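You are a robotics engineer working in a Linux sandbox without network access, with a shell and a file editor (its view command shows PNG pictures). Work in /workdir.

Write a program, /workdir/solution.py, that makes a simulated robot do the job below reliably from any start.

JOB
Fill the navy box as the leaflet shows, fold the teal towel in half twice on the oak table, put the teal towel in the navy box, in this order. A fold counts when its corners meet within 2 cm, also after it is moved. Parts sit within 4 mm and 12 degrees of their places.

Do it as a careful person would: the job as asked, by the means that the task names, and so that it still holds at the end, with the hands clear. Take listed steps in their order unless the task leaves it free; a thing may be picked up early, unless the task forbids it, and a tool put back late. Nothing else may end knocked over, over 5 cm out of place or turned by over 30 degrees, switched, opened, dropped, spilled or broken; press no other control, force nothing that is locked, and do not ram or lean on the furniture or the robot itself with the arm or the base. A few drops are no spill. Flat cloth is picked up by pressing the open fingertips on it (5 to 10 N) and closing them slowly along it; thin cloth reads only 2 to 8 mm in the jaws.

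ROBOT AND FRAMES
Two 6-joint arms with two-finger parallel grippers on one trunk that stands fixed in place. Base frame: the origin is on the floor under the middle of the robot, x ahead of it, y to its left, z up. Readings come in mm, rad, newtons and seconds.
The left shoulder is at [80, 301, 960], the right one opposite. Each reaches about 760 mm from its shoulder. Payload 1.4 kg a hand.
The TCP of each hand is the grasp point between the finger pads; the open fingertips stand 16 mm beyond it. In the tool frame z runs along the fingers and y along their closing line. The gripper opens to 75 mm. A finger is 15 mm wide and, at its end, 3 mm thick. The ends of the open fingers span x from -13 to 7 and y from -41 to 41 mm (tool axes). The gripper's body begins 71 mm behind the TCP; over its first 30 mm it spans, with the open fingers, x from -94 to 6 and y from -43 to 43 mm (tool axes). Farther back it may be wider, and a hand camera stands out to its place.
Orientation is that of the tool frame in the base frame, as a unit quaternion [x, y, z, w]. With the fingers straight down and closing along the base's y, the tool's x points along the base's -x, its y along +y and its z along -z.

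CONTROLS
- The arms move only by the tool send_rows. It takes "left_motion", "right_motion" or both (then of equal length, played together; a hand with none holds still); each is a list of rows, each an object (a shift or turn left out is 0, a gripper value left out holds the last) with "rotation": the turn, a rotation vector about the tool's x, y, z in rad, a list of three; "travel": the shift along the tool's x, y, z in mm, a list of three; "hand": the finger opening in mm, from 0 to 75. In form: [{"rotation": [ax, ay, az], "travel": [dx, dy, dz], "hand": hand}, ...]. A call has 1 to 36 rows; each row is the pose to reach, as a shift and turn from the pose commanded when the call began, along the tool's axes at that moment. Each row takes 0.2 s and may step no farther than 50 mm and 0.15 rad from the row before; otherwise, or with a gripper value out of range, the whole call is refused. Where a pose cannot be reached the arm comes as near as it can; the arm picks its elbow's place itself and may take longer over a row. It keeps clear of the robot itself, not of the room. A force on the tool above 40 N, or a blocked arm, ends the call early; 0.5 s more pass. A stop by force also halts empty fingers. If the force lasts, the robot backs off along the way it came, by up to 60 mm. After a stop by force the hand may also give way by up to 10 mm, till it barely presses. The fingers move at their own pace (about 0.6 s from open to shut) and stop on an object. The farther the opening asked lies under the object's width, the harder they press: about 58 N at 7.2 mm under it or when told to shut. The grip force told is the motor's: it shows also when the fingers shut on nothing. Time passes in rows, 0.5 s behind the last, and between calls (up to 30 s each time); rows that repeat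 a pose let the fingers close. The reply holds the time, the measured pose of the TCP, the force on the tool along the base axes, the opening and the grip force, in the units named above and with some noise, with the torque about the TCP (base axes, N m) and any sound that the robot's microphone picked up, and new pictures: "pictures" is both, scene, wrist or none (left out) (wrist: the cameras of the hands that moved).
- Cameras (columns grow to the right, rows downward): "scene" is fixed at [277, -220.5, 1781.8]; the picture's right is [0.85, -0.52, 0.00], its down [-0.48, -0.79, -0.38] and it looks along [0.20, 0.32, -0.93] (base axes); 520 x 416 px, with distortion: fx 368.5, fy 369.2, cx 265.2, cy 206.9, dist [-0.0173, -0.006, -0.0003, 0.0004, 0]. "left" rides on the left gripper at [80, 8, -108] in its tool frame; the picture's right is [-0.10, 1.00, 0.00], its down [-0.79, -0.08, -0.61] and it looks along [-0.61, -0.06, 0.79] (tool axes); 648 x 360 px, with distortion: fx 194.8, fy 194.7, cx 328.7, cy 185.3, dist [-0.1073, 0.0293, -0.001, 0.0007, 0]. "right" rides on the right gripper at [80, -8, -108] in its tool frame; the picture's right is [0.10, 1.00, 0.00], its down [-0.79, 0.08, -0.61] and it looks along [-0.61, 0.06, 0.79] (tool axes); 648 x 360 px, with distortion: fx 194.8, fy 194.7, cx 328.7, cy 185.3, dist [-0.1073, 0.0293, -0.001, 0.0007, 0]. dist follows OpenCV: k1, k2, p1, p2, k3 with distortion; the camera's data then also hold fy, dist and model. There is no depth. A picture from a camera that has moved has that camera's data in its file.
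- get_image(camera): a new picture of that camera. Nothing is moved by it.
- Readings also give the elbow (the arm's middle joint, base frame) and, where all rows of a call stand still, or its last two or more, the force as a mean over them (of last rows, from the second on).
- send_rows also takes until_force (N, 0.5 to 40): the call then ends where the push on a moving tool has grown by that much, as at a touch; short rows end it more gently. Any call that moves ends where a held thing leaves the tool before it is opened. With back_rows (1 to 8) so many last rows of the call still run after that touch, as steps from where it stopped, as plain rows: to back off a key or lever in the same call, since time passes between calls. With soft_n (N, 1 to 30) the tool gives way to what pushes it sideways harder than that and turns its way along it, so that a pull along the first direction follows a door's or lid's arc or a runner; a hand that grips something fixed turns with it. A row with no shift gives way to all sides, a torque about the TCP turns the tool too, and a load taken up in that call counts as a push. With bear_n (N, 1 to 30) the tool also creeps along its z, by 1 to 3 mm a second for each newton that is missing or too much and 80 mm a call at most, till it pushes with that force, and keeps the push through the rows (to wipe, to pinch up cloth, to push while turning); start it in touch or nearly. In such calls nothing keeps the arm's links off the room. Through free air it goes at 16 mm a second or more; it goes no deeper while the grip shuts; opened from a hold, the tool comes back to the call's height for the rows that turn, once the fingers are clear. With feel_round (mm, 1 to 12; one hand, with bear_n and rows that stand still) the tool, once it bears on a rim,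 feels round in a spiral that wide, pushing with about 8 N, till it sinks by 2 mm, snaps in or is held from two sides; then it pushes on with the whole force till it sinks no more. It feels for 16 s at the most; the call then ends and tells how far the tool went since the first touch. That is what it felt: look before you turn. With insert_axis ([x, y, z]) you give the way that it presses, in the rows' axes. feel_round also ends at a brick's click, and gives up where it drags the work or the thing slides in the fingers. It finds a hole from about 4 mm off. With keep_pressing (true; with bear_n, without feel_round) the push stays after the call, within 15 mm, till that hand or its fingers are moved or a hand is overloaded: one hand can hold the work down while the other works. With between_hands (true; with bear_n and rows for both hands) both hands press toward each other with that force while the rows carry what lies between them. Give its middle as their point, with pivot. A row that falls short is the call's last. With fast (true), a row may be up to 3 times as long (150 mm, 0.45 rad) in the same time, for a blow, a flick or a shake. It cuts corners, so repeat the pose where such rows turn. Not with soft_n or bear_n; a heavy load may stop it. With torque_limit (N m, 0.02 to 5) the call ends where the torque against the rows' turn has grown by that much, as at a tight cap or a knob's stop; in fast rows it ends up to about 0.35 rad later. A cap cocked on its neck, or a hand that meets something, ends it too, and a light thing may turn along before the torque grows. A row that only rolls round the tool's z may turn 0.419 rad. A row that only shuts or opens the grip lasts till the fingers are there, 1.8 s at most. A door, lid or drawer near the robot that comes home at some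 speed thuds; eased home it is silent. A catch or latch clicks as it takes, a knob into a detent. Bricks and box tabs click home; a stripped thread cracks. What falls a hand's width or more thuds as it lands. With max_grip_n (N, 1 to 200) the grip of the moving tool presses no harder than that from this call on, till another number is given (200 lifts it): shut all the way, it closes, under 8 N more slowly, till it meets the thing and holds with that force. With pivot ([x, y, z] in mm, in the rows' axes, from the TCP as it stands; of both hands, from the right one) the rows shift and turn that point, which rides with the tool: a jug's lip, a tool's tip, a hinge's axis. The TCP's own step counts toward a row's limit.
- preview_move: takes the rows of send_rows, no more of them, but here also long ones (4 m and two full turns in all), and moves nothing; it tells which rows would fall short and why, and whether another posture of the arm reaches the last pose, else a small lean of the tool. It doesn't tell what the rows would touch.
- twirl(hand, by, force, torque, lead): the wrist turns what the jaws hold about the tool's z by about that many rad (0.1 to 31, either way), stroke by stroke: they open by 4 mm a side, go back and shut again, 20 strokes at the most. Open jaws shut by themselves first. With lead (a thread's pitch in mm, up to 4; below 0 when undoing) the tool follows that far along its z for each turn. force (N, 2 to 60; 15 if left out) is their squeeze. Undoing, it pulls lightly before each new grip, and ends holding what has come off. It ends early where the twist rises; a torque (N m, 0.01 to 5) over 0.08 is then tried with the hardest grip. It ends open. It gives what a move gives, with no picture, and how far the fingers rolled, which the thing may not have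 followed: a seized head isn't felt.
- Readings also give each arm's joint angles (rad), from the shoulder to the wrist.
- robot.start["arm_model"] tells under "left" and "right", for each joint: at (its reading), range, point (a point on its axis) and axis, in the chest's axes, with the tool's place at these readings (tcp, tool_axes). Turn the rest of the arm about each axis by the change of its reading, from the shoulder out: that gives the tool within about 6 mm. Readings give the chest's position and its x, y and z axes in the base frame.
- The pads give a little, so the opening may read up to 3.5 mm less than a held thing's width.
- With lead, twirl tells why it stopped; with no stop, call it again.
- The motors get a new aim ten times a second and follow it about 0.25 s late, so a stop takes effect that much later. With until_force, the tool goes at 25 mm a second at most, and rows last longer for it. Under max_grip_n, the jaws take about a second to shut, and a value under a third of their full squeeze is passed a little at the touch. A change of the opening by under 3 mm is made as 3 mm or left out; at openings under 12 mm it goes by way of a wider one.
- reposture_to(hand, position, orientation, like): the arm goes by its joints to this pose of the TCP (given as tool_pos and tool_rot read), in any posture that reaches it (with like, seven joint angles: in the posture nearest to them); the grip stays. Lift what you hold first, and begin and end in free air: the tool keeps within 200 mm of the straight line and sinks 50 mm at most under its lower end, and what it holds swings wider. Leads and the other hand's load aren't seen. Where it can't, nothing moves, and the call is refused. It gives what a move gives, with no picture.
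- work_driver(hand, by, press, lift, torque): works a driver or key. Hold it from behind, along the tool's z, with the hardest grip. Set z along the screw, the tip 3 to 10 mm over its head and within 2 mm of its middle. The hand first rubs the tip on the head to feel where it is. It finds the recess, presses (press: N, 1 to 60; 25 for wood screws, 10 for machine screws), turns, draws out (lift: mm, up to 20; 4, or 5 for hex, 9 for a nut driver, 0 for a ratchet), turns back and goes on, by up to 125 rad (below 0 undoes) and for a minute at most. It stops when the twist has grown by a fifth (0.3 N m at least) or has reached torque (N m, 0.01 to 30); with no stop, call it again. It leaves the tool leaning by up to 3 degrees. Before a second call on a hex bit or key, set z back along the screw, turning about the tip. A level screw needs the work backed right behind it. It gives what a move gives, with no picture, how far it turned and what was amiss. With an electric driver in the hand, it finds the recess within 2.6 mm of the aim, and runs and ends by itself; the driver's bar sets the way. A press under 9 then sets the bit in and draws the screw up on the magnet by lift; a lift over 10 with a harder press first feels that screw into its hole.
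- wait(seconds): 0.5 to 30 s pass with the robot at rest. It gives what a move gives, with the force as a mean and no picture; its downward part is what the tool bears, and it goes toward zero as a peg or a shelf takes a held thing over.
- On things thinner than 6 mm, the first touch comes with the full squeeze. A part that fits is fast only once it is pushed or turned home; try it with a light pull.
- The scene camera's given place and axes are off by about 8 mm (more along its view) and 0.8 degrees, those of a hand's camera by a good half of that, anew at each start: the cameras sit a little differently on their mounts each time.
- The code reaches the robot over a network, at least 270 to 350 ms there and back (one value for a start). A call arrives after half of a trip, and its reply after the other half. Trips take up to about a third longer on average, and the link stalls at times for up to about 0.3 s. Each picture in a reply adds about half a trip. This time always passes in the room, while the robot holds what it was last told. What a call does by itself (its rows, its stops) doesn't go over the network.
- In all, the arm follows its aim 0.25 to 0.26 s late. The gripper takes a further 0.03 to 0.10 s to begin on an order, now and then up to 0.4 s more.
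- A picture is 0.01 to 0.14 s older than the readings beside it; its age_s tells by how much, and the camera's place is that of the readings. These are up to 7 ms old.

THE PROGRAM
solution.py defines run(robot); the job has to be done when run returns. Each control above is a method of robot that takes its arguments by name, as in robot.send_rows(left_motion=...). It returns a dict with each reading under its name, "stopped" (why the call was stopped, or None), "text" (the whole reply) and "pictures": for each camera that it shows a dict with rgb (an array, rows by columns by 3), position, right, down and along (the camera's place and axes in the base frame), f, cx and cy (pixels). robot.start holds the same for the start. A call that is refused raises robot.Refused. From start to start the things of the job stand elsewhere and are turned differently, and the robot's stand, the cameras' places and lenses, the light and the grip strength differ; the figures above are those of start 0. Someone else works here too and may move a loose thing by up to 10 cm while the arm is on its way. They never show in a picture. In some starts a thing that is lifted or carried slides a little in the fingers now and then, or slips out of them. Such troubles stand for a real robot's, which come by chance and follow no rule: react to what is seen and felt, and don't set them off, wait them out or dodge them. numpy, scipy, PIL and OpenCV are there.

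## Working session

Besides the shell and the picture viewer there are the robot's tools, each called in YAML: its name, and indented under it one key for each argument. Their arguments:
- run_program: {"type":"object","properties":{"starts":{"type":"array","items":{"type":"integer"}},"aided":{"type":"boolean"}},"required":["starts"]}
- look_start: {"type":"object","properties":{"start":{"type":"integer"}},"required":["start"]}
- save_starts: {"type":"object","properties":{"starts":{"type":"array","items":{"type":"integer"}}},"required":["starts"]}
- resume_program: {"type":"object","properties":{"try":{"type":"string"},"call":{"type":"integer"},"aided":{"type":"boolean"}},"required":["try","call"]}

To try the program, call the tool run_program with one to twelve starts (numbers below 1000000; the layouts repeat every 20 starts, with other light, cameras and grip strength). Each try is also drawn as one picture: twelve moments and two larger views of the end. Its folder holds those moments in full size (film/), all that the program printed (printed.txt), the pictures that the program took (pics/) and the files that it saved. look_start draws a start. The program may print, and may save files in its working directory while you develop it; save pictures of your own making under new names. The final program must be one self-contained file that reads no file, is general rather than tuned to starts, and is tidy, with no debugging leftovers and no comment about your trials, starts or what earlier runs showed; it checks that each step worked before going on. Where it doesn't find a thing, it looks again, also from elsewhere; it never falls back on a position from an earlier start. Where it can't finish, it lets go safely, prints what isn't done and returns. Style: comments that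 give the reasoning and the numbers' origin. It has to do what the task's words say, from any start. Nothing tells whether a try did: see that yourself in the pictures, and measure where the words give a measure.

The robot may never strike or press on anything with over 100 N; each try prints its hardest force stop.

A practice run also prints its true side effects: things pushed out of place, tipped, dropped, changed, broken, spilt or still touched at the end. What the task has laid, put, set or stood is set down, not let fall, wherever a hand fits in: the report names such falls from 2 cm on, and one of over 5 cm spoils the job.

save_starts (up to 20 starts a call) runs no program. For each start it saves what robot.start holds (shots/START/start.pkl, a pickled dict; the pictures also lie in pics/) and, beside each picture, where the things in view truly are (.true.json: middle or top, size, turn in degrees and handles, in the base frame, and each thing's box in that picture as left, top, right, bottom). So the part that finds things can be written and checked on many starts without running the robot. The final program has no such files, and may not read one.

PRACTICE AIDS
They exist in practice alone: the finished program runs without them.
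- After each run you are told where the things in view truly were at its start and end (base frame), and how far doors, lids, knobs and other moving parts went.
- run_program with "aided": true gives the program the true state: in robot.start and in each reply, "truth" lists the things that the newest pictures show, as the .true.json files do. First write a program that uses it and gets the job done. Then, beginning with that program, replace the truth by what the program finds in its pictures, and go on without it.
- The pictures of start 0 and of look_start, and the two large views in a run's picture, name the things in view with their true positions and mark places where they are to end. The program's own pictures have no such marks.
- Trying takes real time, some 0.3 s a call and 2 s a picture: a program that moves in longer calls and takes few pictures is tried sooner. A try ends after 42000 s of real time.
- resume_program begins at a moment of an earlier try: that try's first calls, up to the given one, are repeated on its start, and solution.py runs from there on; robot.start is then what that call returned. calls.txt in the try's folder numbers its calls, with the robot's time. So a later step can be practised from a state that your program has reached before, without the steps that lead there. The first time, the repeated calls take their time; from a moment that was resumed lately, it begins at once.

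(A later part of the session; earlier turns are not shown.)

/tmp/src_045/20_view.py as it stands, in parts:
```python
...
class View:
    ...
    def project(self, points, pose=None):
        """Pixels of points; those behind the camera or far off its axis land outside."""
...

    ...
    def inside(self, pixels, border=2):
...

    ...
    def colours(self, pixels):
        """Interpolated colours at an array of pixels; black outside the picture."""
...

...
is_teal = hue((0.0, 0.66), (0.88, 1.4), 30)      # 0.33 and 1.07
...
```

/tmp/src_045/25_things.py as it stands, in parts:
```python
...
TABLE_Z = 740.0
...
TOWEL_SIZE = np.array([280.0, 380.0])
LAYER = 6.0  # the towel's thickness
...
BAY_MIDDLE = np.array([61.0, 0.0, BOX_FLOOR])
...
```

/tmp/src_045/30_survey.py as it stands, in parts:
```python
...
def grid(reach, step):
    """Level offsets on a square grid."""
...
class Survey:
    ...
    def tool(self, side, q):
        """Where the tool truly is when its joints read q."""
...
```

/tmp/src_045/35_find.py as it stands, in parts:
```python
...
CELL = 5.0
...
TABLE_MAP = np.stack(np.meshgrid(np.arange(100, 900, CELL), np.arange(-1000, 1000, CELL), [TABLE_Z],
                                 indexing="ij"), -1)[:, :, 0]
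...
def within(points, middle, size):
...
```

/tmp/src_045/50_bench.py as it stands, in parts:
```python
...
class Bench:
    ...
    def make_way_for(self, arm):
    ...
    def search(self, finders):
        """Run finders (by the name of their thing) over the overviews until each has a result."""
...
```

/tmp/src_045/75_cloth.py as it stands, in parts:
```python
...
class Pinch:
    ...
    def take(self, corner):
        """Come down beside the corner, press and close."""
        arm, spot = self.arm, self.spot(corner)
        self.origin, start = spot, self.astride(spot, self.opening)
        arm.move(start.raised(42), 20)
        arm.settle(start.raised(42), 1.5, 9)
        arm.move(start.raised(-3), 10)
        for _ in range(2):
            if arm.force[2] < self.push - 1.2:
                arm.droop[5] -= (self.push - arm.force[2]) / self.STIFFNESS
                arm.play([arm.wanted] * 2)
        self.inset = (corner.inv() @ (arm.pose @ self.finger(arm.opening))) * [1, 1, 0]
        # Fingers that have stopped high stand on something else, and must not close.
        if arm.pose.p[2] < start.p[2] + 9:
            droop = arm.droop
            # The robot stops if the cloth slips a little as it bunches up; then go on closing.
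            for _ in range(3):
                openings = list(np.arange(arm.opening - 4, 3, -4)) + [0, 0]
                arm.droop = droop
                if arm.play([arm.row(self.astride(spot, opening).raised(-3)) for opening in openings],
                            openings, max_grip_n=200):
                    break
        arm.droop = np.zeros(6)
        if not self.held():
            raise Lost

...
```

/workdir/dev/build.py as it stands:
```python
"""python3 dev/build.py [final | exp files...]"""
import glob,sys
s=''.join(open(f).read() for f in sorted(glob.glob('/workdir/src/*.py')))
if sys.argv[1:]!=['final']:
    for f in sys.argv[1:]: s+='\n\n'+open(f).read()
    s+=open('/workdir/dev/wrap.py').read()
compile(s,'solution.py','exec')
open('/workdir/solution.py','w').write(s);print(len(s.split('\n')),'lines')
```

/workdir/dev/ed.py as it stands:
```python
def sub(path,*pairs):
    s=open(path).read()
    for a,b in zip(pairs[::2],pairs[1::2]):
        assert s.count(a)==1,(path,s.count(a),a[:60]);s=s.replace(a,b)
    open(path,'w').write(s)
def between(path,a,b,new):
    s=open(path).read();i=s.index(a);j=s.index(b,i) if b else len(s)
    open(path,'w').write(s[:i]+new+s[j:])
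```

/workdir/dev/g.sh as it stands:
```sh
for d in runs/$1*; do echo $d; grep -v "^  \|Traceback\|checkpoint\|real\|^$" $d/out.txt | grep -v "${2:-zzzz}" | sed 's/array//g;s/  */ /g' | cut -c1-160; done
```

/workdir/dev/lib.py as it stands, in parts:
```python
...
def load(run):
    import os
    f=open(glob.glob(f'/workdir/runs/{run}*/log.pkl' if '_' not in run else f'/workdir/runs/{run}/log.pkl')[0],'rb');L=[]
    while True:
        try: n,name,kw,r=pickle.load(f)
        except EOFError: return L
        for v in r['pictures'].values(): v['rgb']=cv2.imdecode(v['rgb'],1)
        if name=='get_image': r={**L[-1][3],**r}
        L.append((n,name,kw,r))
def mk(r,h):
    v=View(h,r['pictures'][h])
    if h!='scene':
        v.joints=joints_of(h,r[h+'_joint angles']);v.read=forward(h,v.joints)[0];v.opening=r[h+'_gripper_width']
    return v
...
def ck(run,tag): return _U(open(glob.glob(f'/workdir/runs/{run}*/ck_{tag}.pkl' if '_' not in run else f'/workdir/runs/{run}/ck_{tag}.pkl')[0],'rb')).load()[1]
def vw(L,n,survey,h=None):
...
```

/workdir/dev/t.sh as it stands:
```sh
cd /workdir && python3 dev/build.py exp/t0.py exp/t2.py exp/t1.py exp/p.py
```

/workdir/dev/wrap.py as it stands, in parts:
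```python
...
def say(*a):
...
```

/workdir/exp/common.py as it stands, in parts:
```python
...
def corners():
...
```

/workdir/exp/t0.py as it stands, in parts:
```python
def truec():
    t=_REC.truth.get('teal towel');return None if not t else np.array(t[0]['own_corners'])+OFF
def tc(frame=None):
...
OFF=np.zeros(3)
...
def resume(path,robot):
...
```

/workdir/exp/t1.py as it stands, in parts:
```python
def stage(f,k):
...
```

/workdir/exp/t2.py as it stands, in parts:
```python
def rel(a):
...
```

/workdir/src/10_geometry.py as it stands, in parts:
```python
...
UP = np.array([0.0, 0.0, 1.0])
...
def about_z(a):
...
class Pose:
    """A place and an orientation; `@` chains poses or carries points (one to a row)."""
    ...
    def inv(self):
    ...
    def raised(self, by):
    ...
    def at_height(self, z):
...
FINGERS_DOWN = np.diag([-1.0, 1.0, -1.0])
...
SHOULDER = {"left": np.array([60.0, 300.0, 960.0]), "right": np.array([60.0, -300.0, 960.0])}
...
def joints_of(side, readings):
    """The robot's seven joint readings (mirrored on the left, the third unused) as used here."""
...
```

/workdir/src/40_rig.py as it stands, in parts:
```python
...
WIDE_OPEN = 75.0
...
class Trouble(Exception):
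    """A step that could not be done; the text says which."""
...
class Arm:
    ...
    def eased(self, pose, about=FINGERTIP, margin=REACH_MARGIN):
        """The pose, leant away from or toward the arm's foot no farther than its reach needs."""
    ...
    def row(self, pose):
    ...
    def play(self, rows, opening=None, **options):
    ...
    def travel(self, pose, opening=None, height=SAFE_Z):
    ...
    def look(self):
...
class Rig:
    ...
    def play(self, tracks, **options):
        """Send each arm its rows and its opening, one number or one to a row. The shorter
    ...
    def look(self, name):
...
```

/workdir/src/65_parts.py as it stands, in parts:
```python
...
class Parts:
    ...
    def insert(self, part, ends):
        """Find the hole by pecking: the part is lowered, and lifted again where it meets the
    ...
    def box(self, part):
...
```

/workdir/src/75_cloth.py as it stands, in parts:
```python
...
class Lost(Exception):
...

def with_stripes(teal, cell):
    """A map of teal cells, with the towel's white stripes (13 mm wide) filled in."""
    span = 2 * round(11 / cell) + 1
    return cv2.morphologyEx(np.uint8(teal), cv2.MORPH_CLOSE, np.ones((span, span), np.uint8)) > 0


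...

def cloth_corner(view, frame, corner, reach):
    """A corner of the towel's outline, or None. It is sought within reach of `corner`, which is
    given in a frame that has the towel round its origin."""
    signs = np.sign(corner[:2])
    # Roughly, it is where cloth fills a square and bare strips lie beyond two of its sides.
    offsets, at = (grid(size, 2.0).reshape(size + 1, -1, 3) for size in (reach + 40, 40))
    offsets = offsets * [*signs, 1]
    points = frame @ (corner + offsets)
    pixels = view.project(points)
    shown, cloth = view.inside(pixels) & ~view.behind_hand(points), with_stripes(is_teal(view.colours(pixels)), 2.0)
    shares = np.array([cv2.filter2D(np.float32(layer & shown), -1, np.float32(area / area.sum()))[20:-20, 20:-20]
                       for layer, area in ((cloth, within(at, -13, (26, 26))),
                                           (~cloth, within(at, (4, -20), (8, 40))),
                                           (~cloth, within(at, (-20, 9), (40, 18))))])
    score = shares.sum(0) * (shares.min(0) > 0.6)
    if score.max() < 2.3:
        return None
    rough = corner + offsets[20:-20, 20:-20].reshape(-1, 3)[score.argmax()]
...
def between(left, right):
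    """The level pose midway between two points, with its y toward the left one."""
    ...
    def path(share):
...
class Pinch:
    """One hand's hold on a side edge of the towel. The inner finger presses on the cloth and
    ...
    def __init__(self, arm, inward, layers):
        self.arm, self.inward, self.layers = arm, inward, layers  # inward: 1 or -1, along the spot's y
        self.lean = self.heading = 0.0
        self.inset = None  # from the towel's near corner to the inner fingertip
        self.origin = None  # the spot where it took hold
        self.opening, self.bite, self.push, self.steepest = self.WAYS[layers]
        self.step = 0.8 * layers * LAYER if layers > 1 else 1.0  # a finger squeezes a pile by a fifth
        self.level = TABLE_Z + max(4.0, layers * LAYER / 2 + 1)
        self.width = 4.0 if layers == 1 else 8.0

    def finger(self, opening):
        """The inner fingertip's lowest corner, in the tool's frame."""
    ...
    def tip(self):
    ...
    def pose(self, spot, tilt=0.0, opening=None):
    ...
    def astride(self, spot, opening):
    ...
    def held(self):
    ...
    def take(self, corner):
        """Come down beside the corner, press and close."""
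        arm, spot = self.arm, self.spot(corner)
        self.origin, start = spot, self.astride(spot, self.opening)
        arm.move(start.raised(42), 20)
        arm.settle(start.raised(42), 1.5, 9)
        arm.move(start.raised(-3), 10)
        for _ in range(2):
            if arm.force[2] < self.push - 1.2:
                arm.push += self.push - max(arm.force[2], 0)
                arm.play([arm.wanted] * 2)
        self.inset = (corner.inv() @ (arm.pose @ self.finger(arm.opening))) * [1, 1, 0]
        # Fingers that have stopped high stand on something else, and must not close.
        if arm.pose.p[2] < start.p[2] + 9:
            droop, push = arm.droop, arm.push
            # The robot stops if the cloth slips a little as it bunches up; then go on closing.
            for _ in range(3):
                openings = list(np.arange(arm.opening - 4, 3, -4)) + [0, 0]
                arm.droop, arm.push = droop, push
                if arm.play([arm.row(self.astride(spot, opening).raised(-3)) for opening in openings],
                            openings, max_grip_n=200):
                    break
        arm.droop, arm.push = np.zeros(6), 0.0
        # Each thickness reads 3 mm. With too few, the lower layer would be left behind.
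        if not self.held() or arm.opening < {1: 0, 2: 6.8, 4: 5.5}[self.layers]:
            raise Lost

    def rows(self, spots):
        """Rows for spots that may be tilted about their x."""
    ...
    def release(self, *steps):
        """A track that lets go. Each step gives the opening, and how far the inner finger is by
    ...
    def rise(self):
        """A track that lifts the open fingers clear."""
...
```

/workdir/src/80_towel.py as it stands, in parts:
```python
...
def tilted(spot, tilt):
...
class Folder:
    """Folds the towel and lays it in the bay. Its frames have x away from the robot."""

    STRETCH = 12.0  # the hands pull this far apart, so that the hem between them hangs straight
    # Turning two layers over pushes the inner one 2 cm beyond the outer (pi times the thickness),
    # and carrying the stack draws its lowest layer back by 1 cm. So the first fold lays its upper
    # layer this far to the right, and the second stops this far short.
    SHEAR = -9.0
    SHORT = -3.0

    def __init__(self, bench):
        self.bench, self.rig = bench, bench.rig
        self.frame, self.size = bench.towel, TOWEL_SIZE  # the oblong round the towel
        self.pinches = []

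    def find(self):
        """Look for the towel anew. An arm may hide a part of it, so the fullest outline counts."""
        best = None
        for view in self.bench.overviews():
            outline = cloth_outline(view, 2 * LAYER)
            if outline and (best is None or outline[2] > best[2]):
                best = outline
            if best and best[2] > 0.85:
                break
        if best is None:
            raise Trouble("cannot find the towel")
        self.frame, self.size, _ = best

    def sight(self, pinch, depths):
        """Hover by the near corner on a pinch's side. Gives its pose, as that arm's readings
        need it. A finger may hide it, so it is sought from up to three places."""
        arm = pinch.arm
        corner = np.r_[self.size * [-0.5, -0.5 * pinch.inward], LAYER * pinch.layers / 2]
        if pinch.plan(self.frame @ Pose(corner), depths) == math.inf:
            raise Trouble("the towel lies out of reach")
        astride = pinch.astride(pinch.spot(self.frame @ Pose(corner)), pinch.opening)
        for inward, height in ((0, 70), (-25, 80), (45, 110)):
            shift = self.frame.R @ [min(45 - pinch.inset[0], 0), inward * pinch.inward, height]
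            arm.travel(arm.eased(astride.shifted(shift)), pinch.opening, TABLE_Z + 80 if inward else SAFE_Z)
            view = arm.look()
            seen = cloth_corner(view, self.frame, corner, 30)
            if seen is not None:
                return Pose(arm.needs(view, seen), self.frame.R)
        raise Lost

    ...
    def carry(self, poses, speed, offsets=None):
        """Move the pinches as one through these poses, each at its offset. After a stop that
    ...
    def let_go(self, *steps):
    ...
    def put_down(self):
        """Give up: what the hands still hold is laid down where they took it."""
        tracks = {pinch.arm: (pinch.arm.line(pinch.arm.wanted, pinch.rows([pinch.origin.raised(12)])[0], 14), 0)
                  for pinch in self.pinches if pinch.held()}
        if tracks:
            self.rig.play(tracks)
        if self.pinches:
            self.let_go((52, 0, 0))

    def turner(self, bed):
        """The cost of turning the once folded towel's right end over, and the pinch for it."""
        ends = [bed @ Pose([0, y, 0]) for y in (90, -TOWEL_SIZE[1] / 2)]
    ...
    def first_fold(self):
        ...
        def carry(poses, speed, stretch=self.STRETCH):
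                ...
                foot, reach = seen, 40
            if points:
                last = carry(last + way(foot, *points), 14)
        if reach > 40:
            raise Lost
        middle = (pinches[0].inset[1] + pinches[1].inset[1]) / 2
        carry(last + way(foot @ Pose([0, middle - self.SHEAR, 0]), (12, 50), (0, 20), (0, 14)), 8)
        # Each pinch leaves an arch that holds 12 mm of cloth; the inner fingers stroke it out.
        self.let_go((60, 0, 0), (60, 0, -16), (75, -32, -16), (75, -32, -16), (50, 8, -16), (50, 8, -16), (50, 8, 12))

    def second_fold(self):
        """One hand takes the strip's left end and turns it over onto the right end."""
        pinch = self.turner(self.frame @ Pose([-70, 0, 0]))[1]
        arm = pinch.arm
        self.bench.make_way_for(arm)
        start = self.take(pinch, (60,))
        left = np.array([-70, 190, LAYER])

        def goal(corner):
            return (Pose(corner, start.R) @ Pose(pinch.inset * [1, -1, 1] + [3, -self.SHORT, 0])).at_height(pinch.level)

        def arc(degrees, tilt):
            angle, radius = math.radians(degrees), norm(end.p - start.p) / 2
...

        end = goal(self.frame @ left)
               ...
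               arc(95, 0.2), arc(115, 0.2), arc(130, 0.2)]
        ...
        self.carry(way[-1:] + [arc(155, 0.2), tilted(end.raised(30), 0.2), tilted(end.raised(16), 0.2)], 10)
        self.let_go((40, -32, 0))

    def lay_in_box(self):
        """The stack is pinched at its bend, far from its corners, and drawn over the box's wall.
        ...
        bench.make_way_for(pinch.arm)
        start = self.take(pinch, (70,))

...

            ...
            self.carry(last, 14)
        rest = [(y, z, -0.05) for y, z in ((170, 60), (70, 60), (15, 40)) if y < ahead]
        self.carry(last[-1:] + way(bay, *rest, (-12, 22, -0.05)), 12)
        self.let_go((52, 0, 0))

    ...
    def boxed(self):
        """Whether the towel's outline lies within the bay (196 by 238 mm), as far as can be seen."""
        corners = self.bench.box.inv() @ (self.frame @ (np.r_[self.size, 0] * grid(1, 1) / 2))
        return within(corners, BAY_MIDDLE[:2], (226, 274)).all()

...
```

View /workdir/view/a.png

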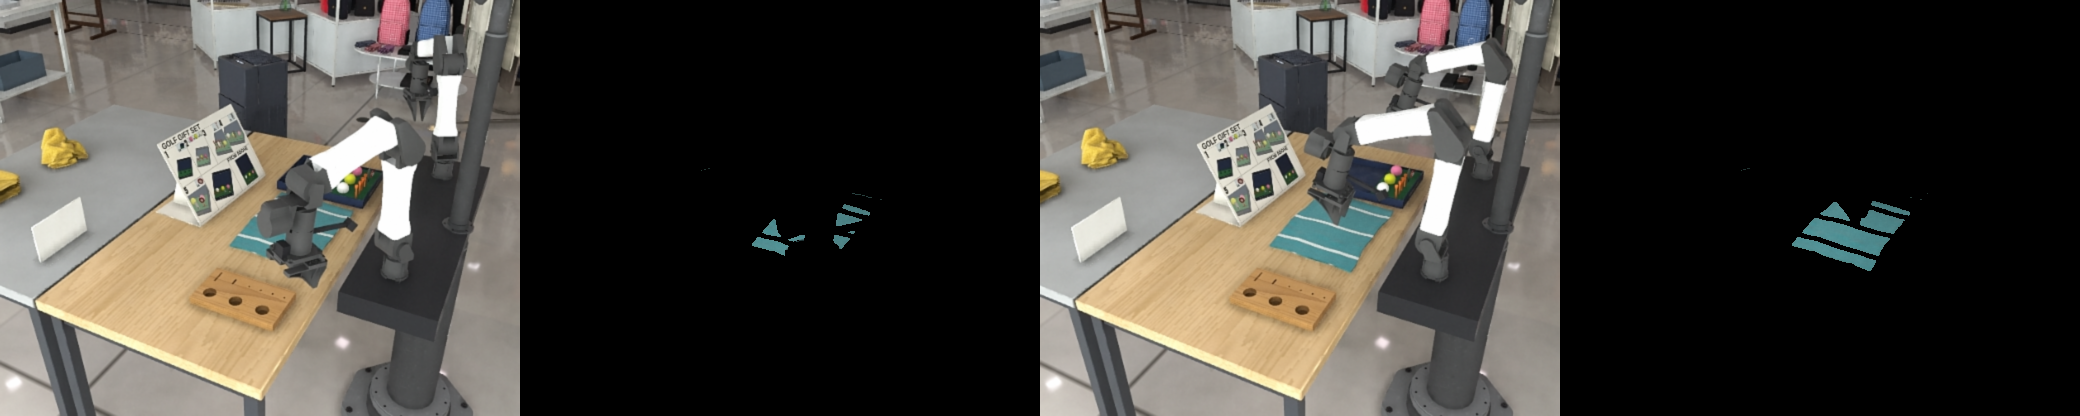

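```bash
cd /workdir
python3 - <<'E'
import sys;sys.path.insert(0,'dev')
from ed import *
between('src/75_cloth.py','def with_stripes','def cloth_corner','''def with_stripes(teal, cells):
    """A map of teal cells, with the towel's white stripes filled in up to so many cells wide."""
    return cv2.morphologyEx(np.uint8(teal), cv2.MORPH_CLOSE, np.ones((cells + 1, cells + 1), np.uint8)) > 0


def cloth_outline(view):
    """The smallest oblong round the cloth in a picture: its pose, with x away from the robot,
    and its size. None if there is too little. The less it covers, the thicker it must lie."""
    layers = 2
    for _ in range(2):
        teal = is_teal(view.colours(view.project(TABLE_MAP + UP * LAYER * min(layers, 4))))
        patches = ndimage.label(with_stripes(ndimage.binary_opening(teal, np.ones((3, 3))), 6))[0]
        cells = TABLE_MAP[patches == np.bincount(patches[patches > 0], minlength=1).argmax()]
        layers = TOWEL_SIZE.prod() / (len(cells) * CELL ** 2)
        if not 0.7 < layers < 12:
            return None
    middle, size, degrees = cv2.minAreaRect(np.float32(cells[:, :2]))
    quarters = round(degrees / 90)
    size = np.array(size)[::-1 if quarters % 2 else 1] + CELL / 2
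    return Pose([*middle, TABLE_Z], about_z(math.radians(degrees - 90 * quarters))), size


''')
sub('src/75_cloth.py','with_stripes(is_teal(view.colours(pixels)), 2.0)','with_stripes(is_teal(view.colours(pixels)), 12)')
between('src/80_towel.py','    def find(self):','    def sight(','''    def corners(self, margin=0.0):
        return self.frame @ (np.r_[self.size / 2 + margin, 0] * grid(1, 2))

    def find(self):
        """Measure the towel's outline anew, from a hand that is raised over its near edge."""
        bench = self.bench
        for _ in range(5):
            arm = self.rig.left if self.frame.p[1] > 0 else self.rig.right
            _, y, z = SHOULDER[arm.side]
            place = np.clip([self.corners()[:, 0].min() + 30, self.frame.p[1], z], [215, y - 160, z], [420, y + 160, z])
            bench.make_way_for(arm)
            arm.travel(arm.eased(Pose(place, FINGERS_DOWN)), WIDE_OPEN)
            view = arm.look()
            outline = cloth_outline(view)
            self.frame, self.size = outline or bench.search({"towel": cloth_outline})["towel"]
            # It counts if all of it is in the picture, and about where the hand expected it.
            if (outline and view.inside(view.project(self.corners(12))).all()
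                    and abs(np.clip(self.frame.p[1], y - 160, y + 160) - place[1]) < 60):
                return
        raise Trouble("cannot see the whole towel")

''')
sub('src/80_towel.py','''        corners = self.bench.box.inv() @ (self.frame @ (np.r_[self.size, 0] * grid(1, 1) / 2))
        return within(corners,''','''        return within(self.bench.box.inv() @ self.corners(),''',
'''(50, 8, -16), (50, 8, 12))
''','''(50, 8, -16), (50, 8, 12))
        self.frame, self.size = (foot @ Pose([70, 0, 0])).at_height(TABLE_Z), TOWEL_SIZE * [0.5, 1]
''','''        self.let_go((40, -32, 0))
''','''        self.let_go((40, -32, 0))
        self.frame, self.size = self.frame @ Pose([0, TOWEL_SIZE[1] / 4, 0]), TOWEL_SIZE / 2
''','''        self.let_go((52, 0, 0))

    def bay''','''        self.let_go((52, 0, 0))
        self.frame = (box @ Pose(BAY_MIDDLE)).at_height(TABLE_Z)

    def bay''')
E
grep -n -A5 "^def grid" src/20_view.py; grep "NOTE\|take" runs/058_start6/out.txt | tail -9 | cut -c1-150
```

```text
[341 676] NOTE put_down [5.4]
[346 686] NOTE towel [146. 379.] L[-4.  7.] R[-12.  10.] gap138
[353 705]  take l 2 inset [59. 57.] tip [61. 47.] op 5.4 F 4.0 0.45/0.0
[353 705] NOTE put_down [5.4]
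[358 716] NOTE towel [148. 375.] L[-4.  7.] R[-11.   9.] gap136
[366 736]  take l 2 inset [59. 59.] tip [63. 46.] op 8.6 F 6.0 0.45/0.0
[373 751] NOTE towel [150. 195.] 2nd[-4,6] 3rd[-19,-2] top[-12,-9] z[5,13,17] ** 19
[381 773]  take r 4 inset [68. 39.] tip [78. 38.] op 8.2 F 11.0 0.20/0.0
[388 793] NOTE fold the towel twice and lay it in the box the towel could not be handled
```

```bash
cd /workdir && grep -h -A5 "^def grid" src/*.py; python3 - <<'E'
import sys;sys.path.insert(0,'dev')
from ed import *
sub('src/75_cloth.py','''                if arm.play([arm.row(self.astride(spot, opening).raised(-3)) for opening in openings],
                            openings, max_grip_n=200):''','''                poses = [self.astride(spot @ Pose([0, self.creep * (1 - opening / self.opening), 0]), opening)
                         for opening in openings]
                if arm.play([arm.row(pose.raised(-3)) for pose in poses], openings, max_grip_n=200):''',
'''        self.level =''','''        self.creep = 0.0
        self.level =''')
E
cat > exp/p.py <<'E'
def run(robot):
    f=resume('058_start6/ck_t1',robot);b=f.bench;rig=f.rig
    for WAY,step,creep,lean in V:
        f.find();C=truec();say('##',WAY,step,creep,f.size.round(),np.round(C[1]-C[2]))
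        Pinch.WAYS[2]=WAY;p=Pinch(rig.left,1,2);p.step=step;p.creep=creep;b.make_way_for(p.arm)
        try: f.take(p,(60,))
        except Lost: pass
        if p.held():
            s=p.origin;f.carry([tilted(s,p.steepest),tilted(s@Pose([0,15,50]),.3)],12);p.arm.look();rig.look('scene')
            say('   lifted',(truec()[1:3]-p.tip).round().tolist(),p.arm.opening)
        f.put_down()
V=[((68,58,8,.42),9.6,0,0),((68,58,8,.42),9.6,15,0),((68,58,8,.2),6,0,0),((68,58,5,.42),9.6,0,0),((75,68,8,.3),7,8,0),((52,44,8,.42),9.6,8,0),((68,58,8,.07),4,0,0)]
E
sh dev/t.sh
```

```text
def grid(reach, step):
    """Level offsets on a square grid."""
    line = np.arange(-(reach // step), reach // step + 1) * step
    return np.stack(np.meshgrid(line, line, [0.0], indexing="ij"), -1).reshape(-1, 3)


2409 lines
```

resume_program:
  try: "058_start6"
  call: 286
  aided: true

```text
start 6: the program ran to its end; ended at 741 s after 106 calls; force stops 0; side effects: none; picture: runs/059_start6/film.png
truly, at the start (base frame, mm): white gift ball middle [732.0, 383.0, 761.0], turned -121.0 degrees; yellow gift ball middle [488.0, 523.0, 761.0], turned -53.0 degrees; pink gift ball middle [414.0, 453.0, 761.0], turned 97.0 degrees; orange golf tee middle [369.0, 295.0, 781.0], turned -90.0 degrees; orange golf tee middle [404.0, 296.0, 781.0], turned -90.0 degrees; orange golf tee middle [440.0, 296.0, 781.0], turned -90.0 degrees; orange golf tee middle [476.0, 296.0, 781.0], turned -90.0 degrees; silver pitch repairer middle [524.0, 295.0, 782.0], turned -90.0 degrees; red ball marker middle [574.0, 295.0, 766.0], turned -90.0 degrees; teal towel middle [514.0, 6.0, 743.0], its own corners [[382.0, 212.0, 743.0], [360.0, -168.0, 743.0], [637.0, -194.0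, 743.0], [659.0, 185.0, 745.0]], 100% lying open; oak table top [640.0, 0.0, 740.0], turned -90.0 degrees; navy box top [561.0, -335.0, 746.0], turned -90.0 degrees; wooden stock block middle [475.0, 332.0, 751.0], turned -90.0 degrees; navy box middle [500.0, -335.0, 757.0], turned -90.0 degrees
truly, at the end (base frame, mm): white gift ball middle [427.0, -260.0, 777.0], turned 110.0 degrees; yellow gift ball middle [427.0, -335.0, 777.0], turned 150.0 degrees; pink gift ball middle [427.0, -410.0, 777.0], turned -82.0 degrees; orange golf tee middle [369.0, -326.0, 781.0], turned -136.0 degrees; orange golf tee middle [369.0, -295.0, 781.0], turned -127.0 degrees; orange golf tee middle [369.0, -263.0, 781.0], turned -105.0 degrees; orange golf tee middle [368.0, -233.0, 781.0], turned -107.0 degrees; silver pitch repairer middle [367.0, -368.0, 782.0], turned -90.0 degrees; red ball marker middle [367.0, -422.0, 766.0], turned -90.0 degrees; teal towel middle [418.0, 124.0, 747.0], its own corners [[344.0, 314.0, 748.0], [365.0, -60.0, 748.0], [379.0, -66.0, 743.0], [347.0, 308.0, 743.0]], 52% lying open; oak table top [640.0, 0.0, 740.0], turned -90.0 degrees; navy box top [561.0, -335.0, 746.0], turned -90.0 degrees; navy box middle [500.0, -335.0, 757.0], turned -90.0 degrees; leaflet middle [847.0, -88.0, 873.0], turned -86.0 degrees
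```

```bash
cd /workdir && sh dev/g.sh 059; python3 dev/pics.py 059 4 1.3 l $(grep lifted runs/059*/out.txt | sed 's/^.\([0-9]*\) .*/\1/' | awk '{print $1-1}') crop=190,0,490,270
```

```text
runs/059_start6
[288 548] ## (68, 58, 8, 0.42) 9.6 0 [144. 381.] [-7. 11. 5.]
[296 569] take l 2 inset [58. 58.] tip [63. 42.] op 8.6 F 7.0 0.25/0.0
[299 571] lifted [[-40.0, -41.0, 15.0], [-24.0, -48.0, -9.0]] 7.7
[304 580] ## (68, 58, 8, 0.42) 9.6 15 [142. 362.] [1. 9. 6.]
[312 596] take l 2 inset [59. 58.] tip [64. 54.] op 6.6 F 8.0 0.30/0.0
[315 598] lifted [[-54.0, -45.0, 10.0], [-31.0, -55.0, -14.0]] 6.1
[320 607] ## (68, 58, 8, 0.2) 6 0 [147. 367.] [ 5. 11. 6.]
[326 620] take l 2 inset [60. 57.] tip [61. 50.] op 6.7 F 7.0 0.20/0.0
[329 622] lifted [[-48.0, -35.0, 12.0], [-32.0, -51.0, -6.0]] 6.6
[334 631] ## (68, 58, 5, 0.42) 9.6 0 [142. 372.] [12. 13. 6.]
[339 644] take l 2 inset [59. 58.] tip [64. 55.] op 6.2 F 2.0 0.30/0.0
[342 646] lifted [[-47.0, -31.0, 22.0], [-32.0, -51.0, -8.0]] 6.1
[347 655] ## (75, 68, 8, 0.3) 7 8 [142. 372.] [ 5. 11. 6.]
[354 674] take l 2 inset [59. 66.] tip [61. 59.] op 9.0 F 10.0 0.20/0.0
[357 676] lifted [[-48.0, -45.0, 23.0], [-30.0, -55.0, 1.0]] 7.8
[362 685] ## (52, 44, 8, 0.42) 9.6 8 [142. 367.] [-6. 11. 5.]
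[370 701] take l 2 inset [56. 46.] tip [60. 41.] op 4.5 F 7.0 0.45/0.0
[373 703] lifted [[-54.0, -18.0, 22.0], [-38.0, -36.0, -1.0]] 4.3
[378 712] ## (68, 58, 8, 0.07) 4 0 [144. 378.] [-10. 5. 5.]
[386 733] take l 2 inset [59. 59.] tip [60. 52.] op 8.0 F 8.0 0.20/0.0
[389 735] lifted [[-37.0, -43.0, 3.0], [-16.0, -42.0, -14.0]] 7.5
```

View /workdir/view/a.png

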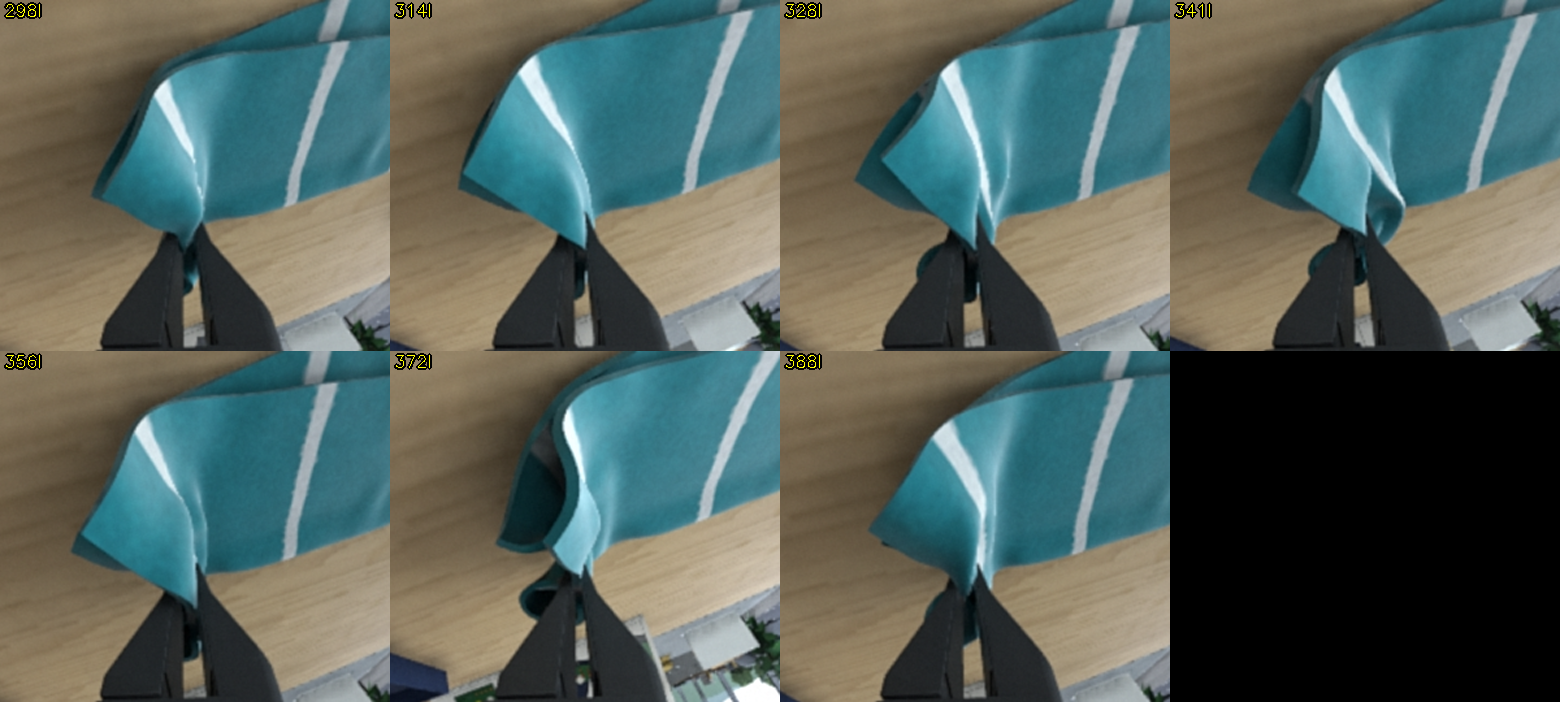

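```bash
cd /workdir
python3 - <<'E'
import sys;sys.path.insert(0,'dev')
from ed import *
sub('src/75_cloth.py','''        # Each thickness reads 3 mm. With too few, the lower layer would be left behind.
        if not self.held() or arm.opening < {1: 0, 2: 6.8, 4: 5.5}[self.layers]:''','''        if not self.held():''')
sub('src/80_towel.py','SHORT = -3.0','SHORT = -11.0\n    TILT = -0.05\n    DEPTH = 70','grid(1, 2)','grid(1, 1)','(y, z, -0.05)','(y, z, self.TILT)','(-12, 22, -0.05)','(-12, 22, self.TILT)','start = self.take(pinch, (70,))','start = self.take(pinch, (self.DEPTH,))')
E
cat > exp/p.py <<'E'
def run(robot):
    WAY,step,creep,Folder.TILT,Folder.DEPTH=v=V[int(_os.getcwd().split('/')[-1][:3])-N0];say(v)
    Pinch.WAYS[4]=WAY;i0=Pinch.__init__
    def init(s,*a):
        i0(s,*a)
        if s.layers==4: s.step,s.creep=step,creep
    Pinch.__init__=init
    f=resume('058_start6/ck_t1',robot);f.find();stage(f,1);stage(f,2)
V=[((36,28,8,.42),19,6,-.3,70),((48,40,8,.3),14,6,-.3,70),((36,28,8,.42),19,6,-.1,55)]
N0=60
E
sh dev/t.sh
```

```text
2408 lines
```

resume_program:
  try: "058_start6"
  call: 286
  aided: true

```text
start 6: the program ran to its end; ended at 619 s after 32 calls; force stops 0; side effects: none; picture: runs/060_start6/film.png
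truly, at the start (base frame, mm): white gift ball middle [732.0, 383.0, 761.0], turned -121.0 degrees; yellow gift ball middle [488.0, 523.0, 761.0], turned -53.0 degrees; pink gift ball middle [414.0, 453.0, 761.0], turned 97.0 degrees; orange golf tee middle [369.0, 295.0, 781.0], turned -90.0 degrees; orange golf tee middle [404.0, 296.0, 781.0], turned -90.0 degrees; orange golf tee middle [440.0, 296.0, 781.0], turned -90.0 degrees; orange golf tee middle [476.0, 296.0, 781.0], turned -90.0 degrees; silver pitch repairer middle [524.0, 295.0, 782.0], turned -90.0 degrees; red ball marker middle [574.0, 295.0, 766.0], turned -90.0 degrees; teal towel middle [514.0, 6.0, 743.0], its own corners [[382.0, 212.0, 743.0], [360.0, -168.0, 743.0], [637.0, -194.0, 743.0], [659.0, 185.0, 745.0]], 100% lying open; oak table top [640.0, 0.0, 740.0], turned -90.0 degrees; navy box top [561.0, -335.0, 746.0], turned -90.0 degrees; wooden stock block middle [475.0, 332.0, 751.0], turned -90.0 degrees; navy box middle [500.0, -335.0, 757.0], turned -90.0 degrees
truly, at the end (base frame, mm): white gift ball middle [427.0, -260.0, 777.0], turned 110.0 degrees; yellow gift ball middle [427.0, -335.0, 777.0], turned 150.0 degrees; pink gift ball middle [427.0, -410.0, 777.0], turned -83.0 degrees; orange golf tee middle [369.0, -326.0, 781.0], turned -136.0 degrees; orange golf tee middle [369.0, -295.0, 781.0], turned -127.0 degrees; orange golf tee middle [369.0, -263.0, 781.0], turned -105.0 degrees; orange golf tee middle [368.0, -233.0, 781.0], turned -107.0 degrees; silver pitch repairer middle [367.0, -368.0, 782.0], turned -90.0 degrees; red ball marker middle [367.0, -422.0, 766.0], turned -90.0 degrees; teal towel middle [553.0, -348.0, 759.0], its own corners [[477.0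, -269.0, 754.0], [473.0, -255.0, 766.0], [475.0, -277.0, 768.0], [483.0, -273.0, 749.0]], 28% lying open; oak table top [640.0, 0.0, 740.0], turned -90.0 degrees; navy box top [561.0, -335.0, 746.0], turned -90.0 degrees; navy box middle [500.0, -335.0, 757.0], turned -90.0 degrees; wooden stock block middle [477.0, 459.0, 751.0], turned -89.0 degrees
```

resume_program:
  try: "058_start6"
  call: 286
  aided: true

```text
start 6: the program ran to its end; ended at 621 s after 33 calls; force stops 0; side effects: none; picture: runs/061_start6/film.png
truly, at the start (base frame, mm): white gift ball middle [732.0, 383.0, 761.0], turned -121.0 degrees; yellow gift ball middle [488.0, 523.0, 761.0], turned -53.0 degrees; pink gift ball middle [414.0, 453.0, 761.0], turned 97.0 degrees; orange golf tee middle [369.0, 295.0, 781.0], turned -90.0 degrees; orange golf tee middle [404.0, 296.0, 781.0], turned -90.0 degrees; orange golf tee middle [440.0, 296.0, 781.0], turned -90.0 degrees; orange golf tee middle [476.0, 296.0, 781.0], turned -90.0 degrees; silver pitch repairer middle [524.0, 295.0, 782.0], turned -90.0 degrees; red ball marker middle [574.0, 295.0, 766.0], turned -90.0 degrees; teal towel middle [514.0, 6.0, 743.0], its own corners [[382.0, 212.0, 743.0], [360.0, -168.0, 743.0], [637.0, -194.0, 743.0], [659.0, 185.0, 745.0]], 100% lying open; oak table top [640.0, 0.0, 740.0], turned -90.0 degrees; navy box top [561.0, -335.0, 746.0], turned -90.0 degrees; wooden stock block middle [475.0, 332.0, 751.0], turned -90.0 degrees; navy box middle [500.0, -335.0, 757.0], turned -90.0 degrees
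truly, at the end (base frame, mm): white gift ball middle [427.0, -260.0, 777.0], turned 110.0 degrees; yellow gift ball middle [427.0, -335.0, 777.0], turned 150.0 degrees; pink gift ball middle [427.0, -410.0, 777.0], turned -83.0 degrees; orange golf tee middle [369.0, -326.0, 781.0], turned -136.0 degrees; orange golf tee middle [369.0, -295.0, 781.0], turned -127.0 degrees; orange golf tee middle [369.0, -263.0, 781.0], turned -105.0 degrees; orange golf tee middle [368.0, -233.0, 781.0], turned -107.0 degrees; silver pitch repairer middle [367.0, -368.0, 782.0], turned -90.0 degrees; red ball marker middle [367.0, -422.0, 766.0], turned -90.0 degrees; teal towel middle [561.0, -338.0, 759.0], its own corners [[489.0, -251.0, 755.0], [495.0, -241.0, 769.0], [495.0, -256.0, 768.0], [494.0, -254.0, 749.0]], 27% lying open; oak table top [640.0, 0.0, 740.0], turned -90.0 degrees; navy box top [561.0, -335.0, 746.0], turned -90.0 degrees; navy box middle [500.0, -335.0, 757.0], turned -90.0 degrees; wooden stock block middle [477.0, 459.0, 751.0], turned -89.0 degrees
```

resume_program:
  try: "058_start6"
  call: 286
  aided: true

```text
start 6: the program ran to its end; ended at 623 s after 32 calls; force stops 0; side effects: none; picture: runs/062_start6/film.png
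truly, at the start (base frame, mm): white gift ball middle [732.0, 383.0, 761.0], turned -121.0 degrees; yellow gift ball middle [488.0, 523.0, 761.0], turned -53.0 degrees; pink gift ball middle [414.0, 453.0, 761.0], turned 97.0 degrees; orange golf tee middle [369.0, 295.0, 781.0], turned -90.0 degrees; orange golf tee middle [404.0, 296.0, 781.0], turned -90.0 degrees; orange golf tee middle [440.0, 296.0, 781.0], turned -90.0 degrees; orange golf tee middle [476.0, 296.0, 781.0], turned -90.0 degrees; silver pitch repairer middle [524.0, 295.0, 782.0], turned -90.0 degrees; red ball marker middle [574.0, 295.0, 766.0], turned -90.0 degrees; teal towel middle [514.0, 6.0, 743.0], its own corners [[382.0, 212.0, 743.0], [360.0, -168.0, 743.0], [637.0, -194.0, 743.0], [659.0, 185.0, 745.0]], 100% lying open; oak table top [640.0, 0.0, 740.0], turned -90.0 degrees; navy box top [561.0, -335.0, 746.0], turned -90.0 degrees; wooden stock block middle [475.0, 332.0, 751.0], turned -90.0 degrees; navy box middle [500.0, -335.0, 757.0], turned -90.0 degrees
truly, at the end (base frame, mm): white gift ball middle [427.0, -260.0, 777.0], turned 110.0 degrees; yellow gift ball middle [427.0, -335.0, 777.0], turned 150.0 degrees; pink gift ball middle [427.0, -410.0, 777.0], turned -83.0 degrees; orange golf tee middle [369.0, -326.0, 781.0], turned -136.0 degrees; orange golf tee middle [369.0, -295.0, 781.0], turned -127.0 degrees; orange golf tee middle [369.0, -263.0, 781.0], turned -105.0 degrees; orange golf tee middle [368.0, -233.0, 781.0], turned -107.0 degrees; silver pitch repairer middle [367.0, -368.0, 782.0], turned -90.0 degrees; red ball marker middle [367.0, -422.0, 766.0], turned -90.0 degrees; teal towel middle [558.0, -327.0, 760.0], its own corners [[496.0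, -229.0, 754.0], [486.0, -236.0, 764.0], [476.0, -287.0, 763.0], [504.0, -229.0, 749.0]], 29% lying open; oak table top [640.0, 0.0, 740.0], turned -90.0 degrees; navy box top [561.0, -335.0, 746.0], turned -90.0 degrees; navy box middle [500.0, -335.0, 757.0], turned -90.0 degrees; wooden stock block middle [477.0, 459.0, 751.0], turned -89.0 degrees
```

```bash
cd /workdir && sh dev/g.sh 06
```

```text
runs/060_start6
[0 544] ((36, 28, 8, 0.42), 19, 6, -0.3, 70)
[295 563] take l 2 inset [58. 56.] tip [64. 42.] op 9.4 F 7.0 0.25/0.0
[302 578] STAGE 1 [138. 190.] 2nd[-4,7] 3rd[0,22] top[3,2] z[5,17,20] ** 22
[309 596] take r 4 inset [71. 31.] tip [77. 31.] op 8.5 F 11.0 0.20/0.0
[318 619] STAGE 2 [155. 203.] 2nd[-6,4] 3rd[-10,18] top[-8,-4] z[5,17,19] ** 22 bay[-9. -7.]
runs/061_start6
[0 544] ((48, 40, 8, 0.3), 14, 6, -0.3, 70)
[294 562] take l 2 inset [59. 57.] tip [64. 46.] op 9.3 F 4.0 0.25/0.0
[301 576] STAGE 1 [143. 191.] 2nd[-4,8] 3rd[3,17] top[4,-1] z[5,21,19] ** 18
[310 598] take r 4 inset [69. 42.] tip [74. 42.] op 8.2 F 9.0 0.30/0.0
[319 620] STAGE 2 [158. 198.] 2nd[-5,3] 3rd[1,13] top[1,-2] z[6,20,19] ** 15 bay[2. 0.]
runs/062_start6
[0 544] ((36, 28, 8, 0.42), 19, 6, -0.1, 55)
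[295 567] take l 2 inset [59. 57.] tip [64. 37.] op 9.0 F 9.0 0.25/0.0
[302 582] STAGE 1 [132. 188.] 2nd[-4,7] 3rd[-7,20] top[-5,9] z[4,15,17] ** 21
[309 600] take r 4 inset [59. 34.] tip [60. 34.] op 3.8 F 8.0 0.20/0.0
[318 623] STAGE 2 [168. 212.] 2nd[-8,0] 3rd[-18,-7] top[-28,-58] z[5,15,14] ** 64 bay[-3. 8.]
```

```bash
cd /workdir
cat > dev/flip.py <<'E'
"""per flip: true bite at contact, tip at release vs true left corner, result"""
from lib import *
for run in sys.argv[1:]:
  for d in sorted(glob.glob(f'/workdir/runs/{run}*')):
    name=d.split('/')[-1];T=[l for l in open(d+'/out.txt') if ' 2 inset' in l]
    if not T: continue
    n0=int(T[-1][1:].split()[0]);h='left' if ' l 2' in T[-1] else 'right';L=load(name)
    f=ck(name,sorted(x.split('ck_')[1][:-4] for x in glob.glob(d+'/ck_[tf][0-9]*'))[-1]);S=f.rig.survey;OFF=f.bench.OFF
    def tr(n,dirn):
        for m,_,_,r in (L if dirn>0 else L[::-1]):
            t=[t for t in r.get('truth',[]) if t['name']=='teal towel'] if r['pictures'] and (m-n)*dirn>=0 else 0
            if t: return np.array(t[0]['own_corners'])+OFF
    R={n:r for n,_,_,r in L};tip=lambda n:S.tool(h,joints_of(h,R[n][h+'_joint angles']))@[6,R[n][h+'_gripper_width']/2,16]
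    C0=tr(n0,-1);C1=tr(n0+5,1);v=vw(L,n0+2,S);seen=cloth_corner(v,Pose([*(C0[2:].mean(0)[:2]+[70,0]),740]),np.array([-70,190,6.]),30)
    r=lambda x:str(np.round(x).astype(int).tolist()).replace(' ','')
    print(name,'R',r((C0[1]-C0[2])[:2]),'bite',r((tip(n0-1)-C0[2])[:2]),'skid',r((tip(n0)-tip(n0-1))[:2]),R[n0][h+'_gripper_width'],R[n0+3][h+'_gripper_width'],'seen',None if seen is None else r((seen-C0[3])[:2]),'end',r(tip(n0+3)-C0[3]),'moved',r((C1[3]-C0[3])[:2]),'3rd',r((C1[1]-C1[3])[:2]),'top',r((C1[2]-C1[3])[:2]))
E
python3 dev/flip.py 058 06
```

```text
058_start0 R [-5,10] bite [55,61] skid [5,-15] 7.8 7.5 seen None end [53,-54,23] moved [-3,-14] 3rd [-6,1] top [-5,-9]
058_start1 R [-6,13] bite [57,59] skid [9,-19] 10.1 9.6 seen [-3,-10] end [61,-61,22] moved [-4,-18] 3rd [2,4] top [6,-3]
058_start13 R [-8,13] bite [51,60] skid [6,-21] 10.5 10.1 seen [-4,-11] end [58,-64,22] moved [-5,-23] 3rd [2,6] top [3,-9]
058_start19 R [-4,12] bite [59,54] skid [3,-4] 7.7 6.0 seen [1,4] end [66,-47,22] moved [0,0] 3rd [-4,-5] top [-4,-11]
058_start2 R [4,13] bite [52,63] skid [8,-21] 7.8 6.7 seen [0,-7] end [65,-57,21] moved [-2,-19] 3rd [2,0] top [0,-5]
058_start3 R [-6,11] bite [54,60] skid [7,-16] 9.8 9.0 seen [-11,-5] end [49,-59,21] moved [-4,-18] 3rd [-8,0] top [-5,-11]
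058_start4 R [-1,11] bite [61,51] skid [4,-20] 7.0 6.2 seen [-4,-5] end [51,-66,22] moved [-5,-14] 3rd [-1,1] top [-1,-7]
058_start6 R [-11,9] bite [47,59] skid [4,-12] 8.6 7.7 seen None end [52,-48,20] moved [0,-13] 3rd [-19,-2] top [-12,-9]
058_start8 R [-6,12] bite [53,52] skid [7,-20] 6.8 6.1 seen [-3,-10] end [58,-62,21] moved [-4,-18] 3rd [-6,5] top [-3,-2]
060_start6 R [-7,11] bite [50,56] skid [6,-14] 9.4 8.2 seen [-6,-8] end [56,-49,20] moved [-3,-18] 3rd [0,22] top [3,2]
061_start6 R [-7,11] bite [51,56] skid [5,-10] 9.3 8.8 seen [-6,-2] end [57,-44,21] moved [-1,-12] 3rd [3,17] top [4,-1]
062_start6 R [-7,11] bite [51,56] skid [6,-19] 9.0 7.4 seen [-7,-10] end [58,-53,21] moved [-3,-20] 3rd [-7,20] top [-5,9]
```

```bash
cd /workdir && cat > exp/p.py <<'E'
def run(robot):
    f=resume('058_start6/ck_t1',robot);f.find()
    def let_go(*steps):
        p=f.pinches[0]
        def st(t): p.arm.look();say('==',t,rel(F2),(p.arm.pose@p.finger(p.arm.opening)-truec()[3]).round(),p.arm.force)
        st('held');rows,ops=p.release(*steps)
        for k in (0,2): p.arm.play(rows[k:k+2],ops[k:k+2]);st(k)
        f.rig.play({p.arm:p.rise()});f.pinches=[];st('up')
    f.let_go=let_go
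    stage(f,1)
E
sh dev/t.sh
```

```text
2408 lines
```

resume_program:
  try: "058_start6"
  call: 286
  aided: true

```text
start 6: the program ran to its end; ended at 586 s after 21 calls; force stops 0; side effects: none; picture: runs/063_start6/film.png
truly, at the start (base frame, mm): white gift ball middle [732.0, 383.0, 761.0], turned -121.0 degrees; yellow gift ball middle [488.0, 523.0, 761.0], turned -53.0 degrees; pink gift ball middle [414.0, 453.0, 761.0], turned 97.0 degrees; orange golf tee middle [369.0, 295.0, 781.0], turned -90.0 degrees; orange golf tee middle [404.0, 296.0, 781.0], turned -90.0 degrees; orange golf tee middle [440.0, 296.0, 781.0], turned -90.0 degrees; orange golf tee middle [476.0, 296.0, 781.0], turned -90.0 degrees; silver pitch repairer middle [524.0, 295.0, 782.0], turned -90.0 degrees; red ball marker middle [574.0, 295.0, 766.0], turned -90.0 degrees; teal towel middle [514.0, 6.0, 743.0], its own corners [[382.0, 212.0, 743.0], [360.0, -168.0, 743.0], [637.0, -194.0, 743.0], [659.0, 185.0, 745.0]], 100% lying open; oak table top [640.0, 0.0, 740.0], turned -90.0 degrees; navy box top [561.0, -335.0, 746.0], turned -90.0 degrees; wooden stock block middle [475.0, 332.0, 751.0], turned -90.0 degrees; navy box middle [500.0, -335.0, 757.0], turned -90.0 degrees
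truly, at the end (base frame, mm): white gift ball middle [427.0, -260.0, 777.0], turned 110.0 degrees; yellow gift ball middle [427.0, -335.0, 777.0], turned 150.0 degrees; pink gift ball middle [427.0, -410.0, 777.0], turned -82.0 degrees; orange golf tee middle [369.0, -326.0, 781.0], turned -136.0 degrees; orange golf tee middle [369.0, -295.0, 781.0], turned -127.0 degrees; orange golf tee middle [369.0, -263.0, 781.0], turned -105.0 degrees; orange golf tee middle [368.0, -233.0, 781.0], turned -107.0 degrees; silver pitch repairer middle [367.0, -368.0, 782.0], turned -90.0 degrees; red ball marker middle [367.0, -422.0, 766.0], turned -90.0 degrees; teal towel middle [409.0, 240.0, 753.0], its own corners [[343.0, 326.0, 748.0], [342.0, 338.0, 759.0], [344.0, 326.0, 761.0], [347.0, 318.0, 743.0]], 28% lying open; oak table top [640.0, 0.0, 740.0], turned -90.0 degrees; navy box top [561.0, -335.0, 746.0], turned -90.0 degrees; wooden stock block middle [477.0, 459.0, 751.0], turned -89.0 degrees; navy box middle [500.0, -335.0, 757.0], turned -90.0 degrees
tion.py", line 2338, in stage
    say('STAGE',k,f.size.round(),ex);checkpoint(f'f{k+1}',f)
                                     ~~~~~~~~~~^^^^^^^^^^^^^
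  File "solution.py", line 2373, in checkpoint
    _P(open(f'ck_{tag}.pkl', 'wb')).dump((_REC.n, state)); say('checkpoint', tag)
    ~~~~~~~~~~~~~~~~~~~~~~~~~~~~~~~~~~~~^^^^^^^^^^^^^^^^^
AttributeError: Can't get local object 'run.<locals>.let_go'
```

```bash
cd /workdir && sh dev/g.sh 063; python3 dev/pics.py 063 3 1.3 l 294-306 crop=130,0,490,270
```

```text
runs/063_start6
[295 568] take l 2 inset [58. 57.] tip [63. 39.] op 8.3 F 8.0 0.25/0.0
[299 577] == held 2nd[-3,7] 3rd[20,-34] top[24,-72] z[4,69,22] ** 83 [ 62. -33. 22.] [-0.2 -0.6 0.9]
[301 578] == 0 2nd[-4,7] 3rd[-2,-6] top[14,-69] z[4,50,32] ** 78 [ 59. -18. 23.] [2.5 0. 0.6]
[303 580] == 2 2nd[-4,8] 3rd[-6,9] top[10,-61] z[4,34,39] ** 72 [59. -2. 24.] [-0.1 -0.3 -0.1]
[305 583] == up 2nd[-4,8] 3rd[-5,20] top[-3,8] z[5,16,18] ** 21 [ 60. -2. 103.] [-0.1 -0.8 0.2]
[307 585] STAGE 1 [137. 187.] 2nd[-4,8] 3rd[-5,20] top[-3,8] z[5,16,18] ** 21
AttributeError: Can't get local object 'run.<locals>.let_go'
```

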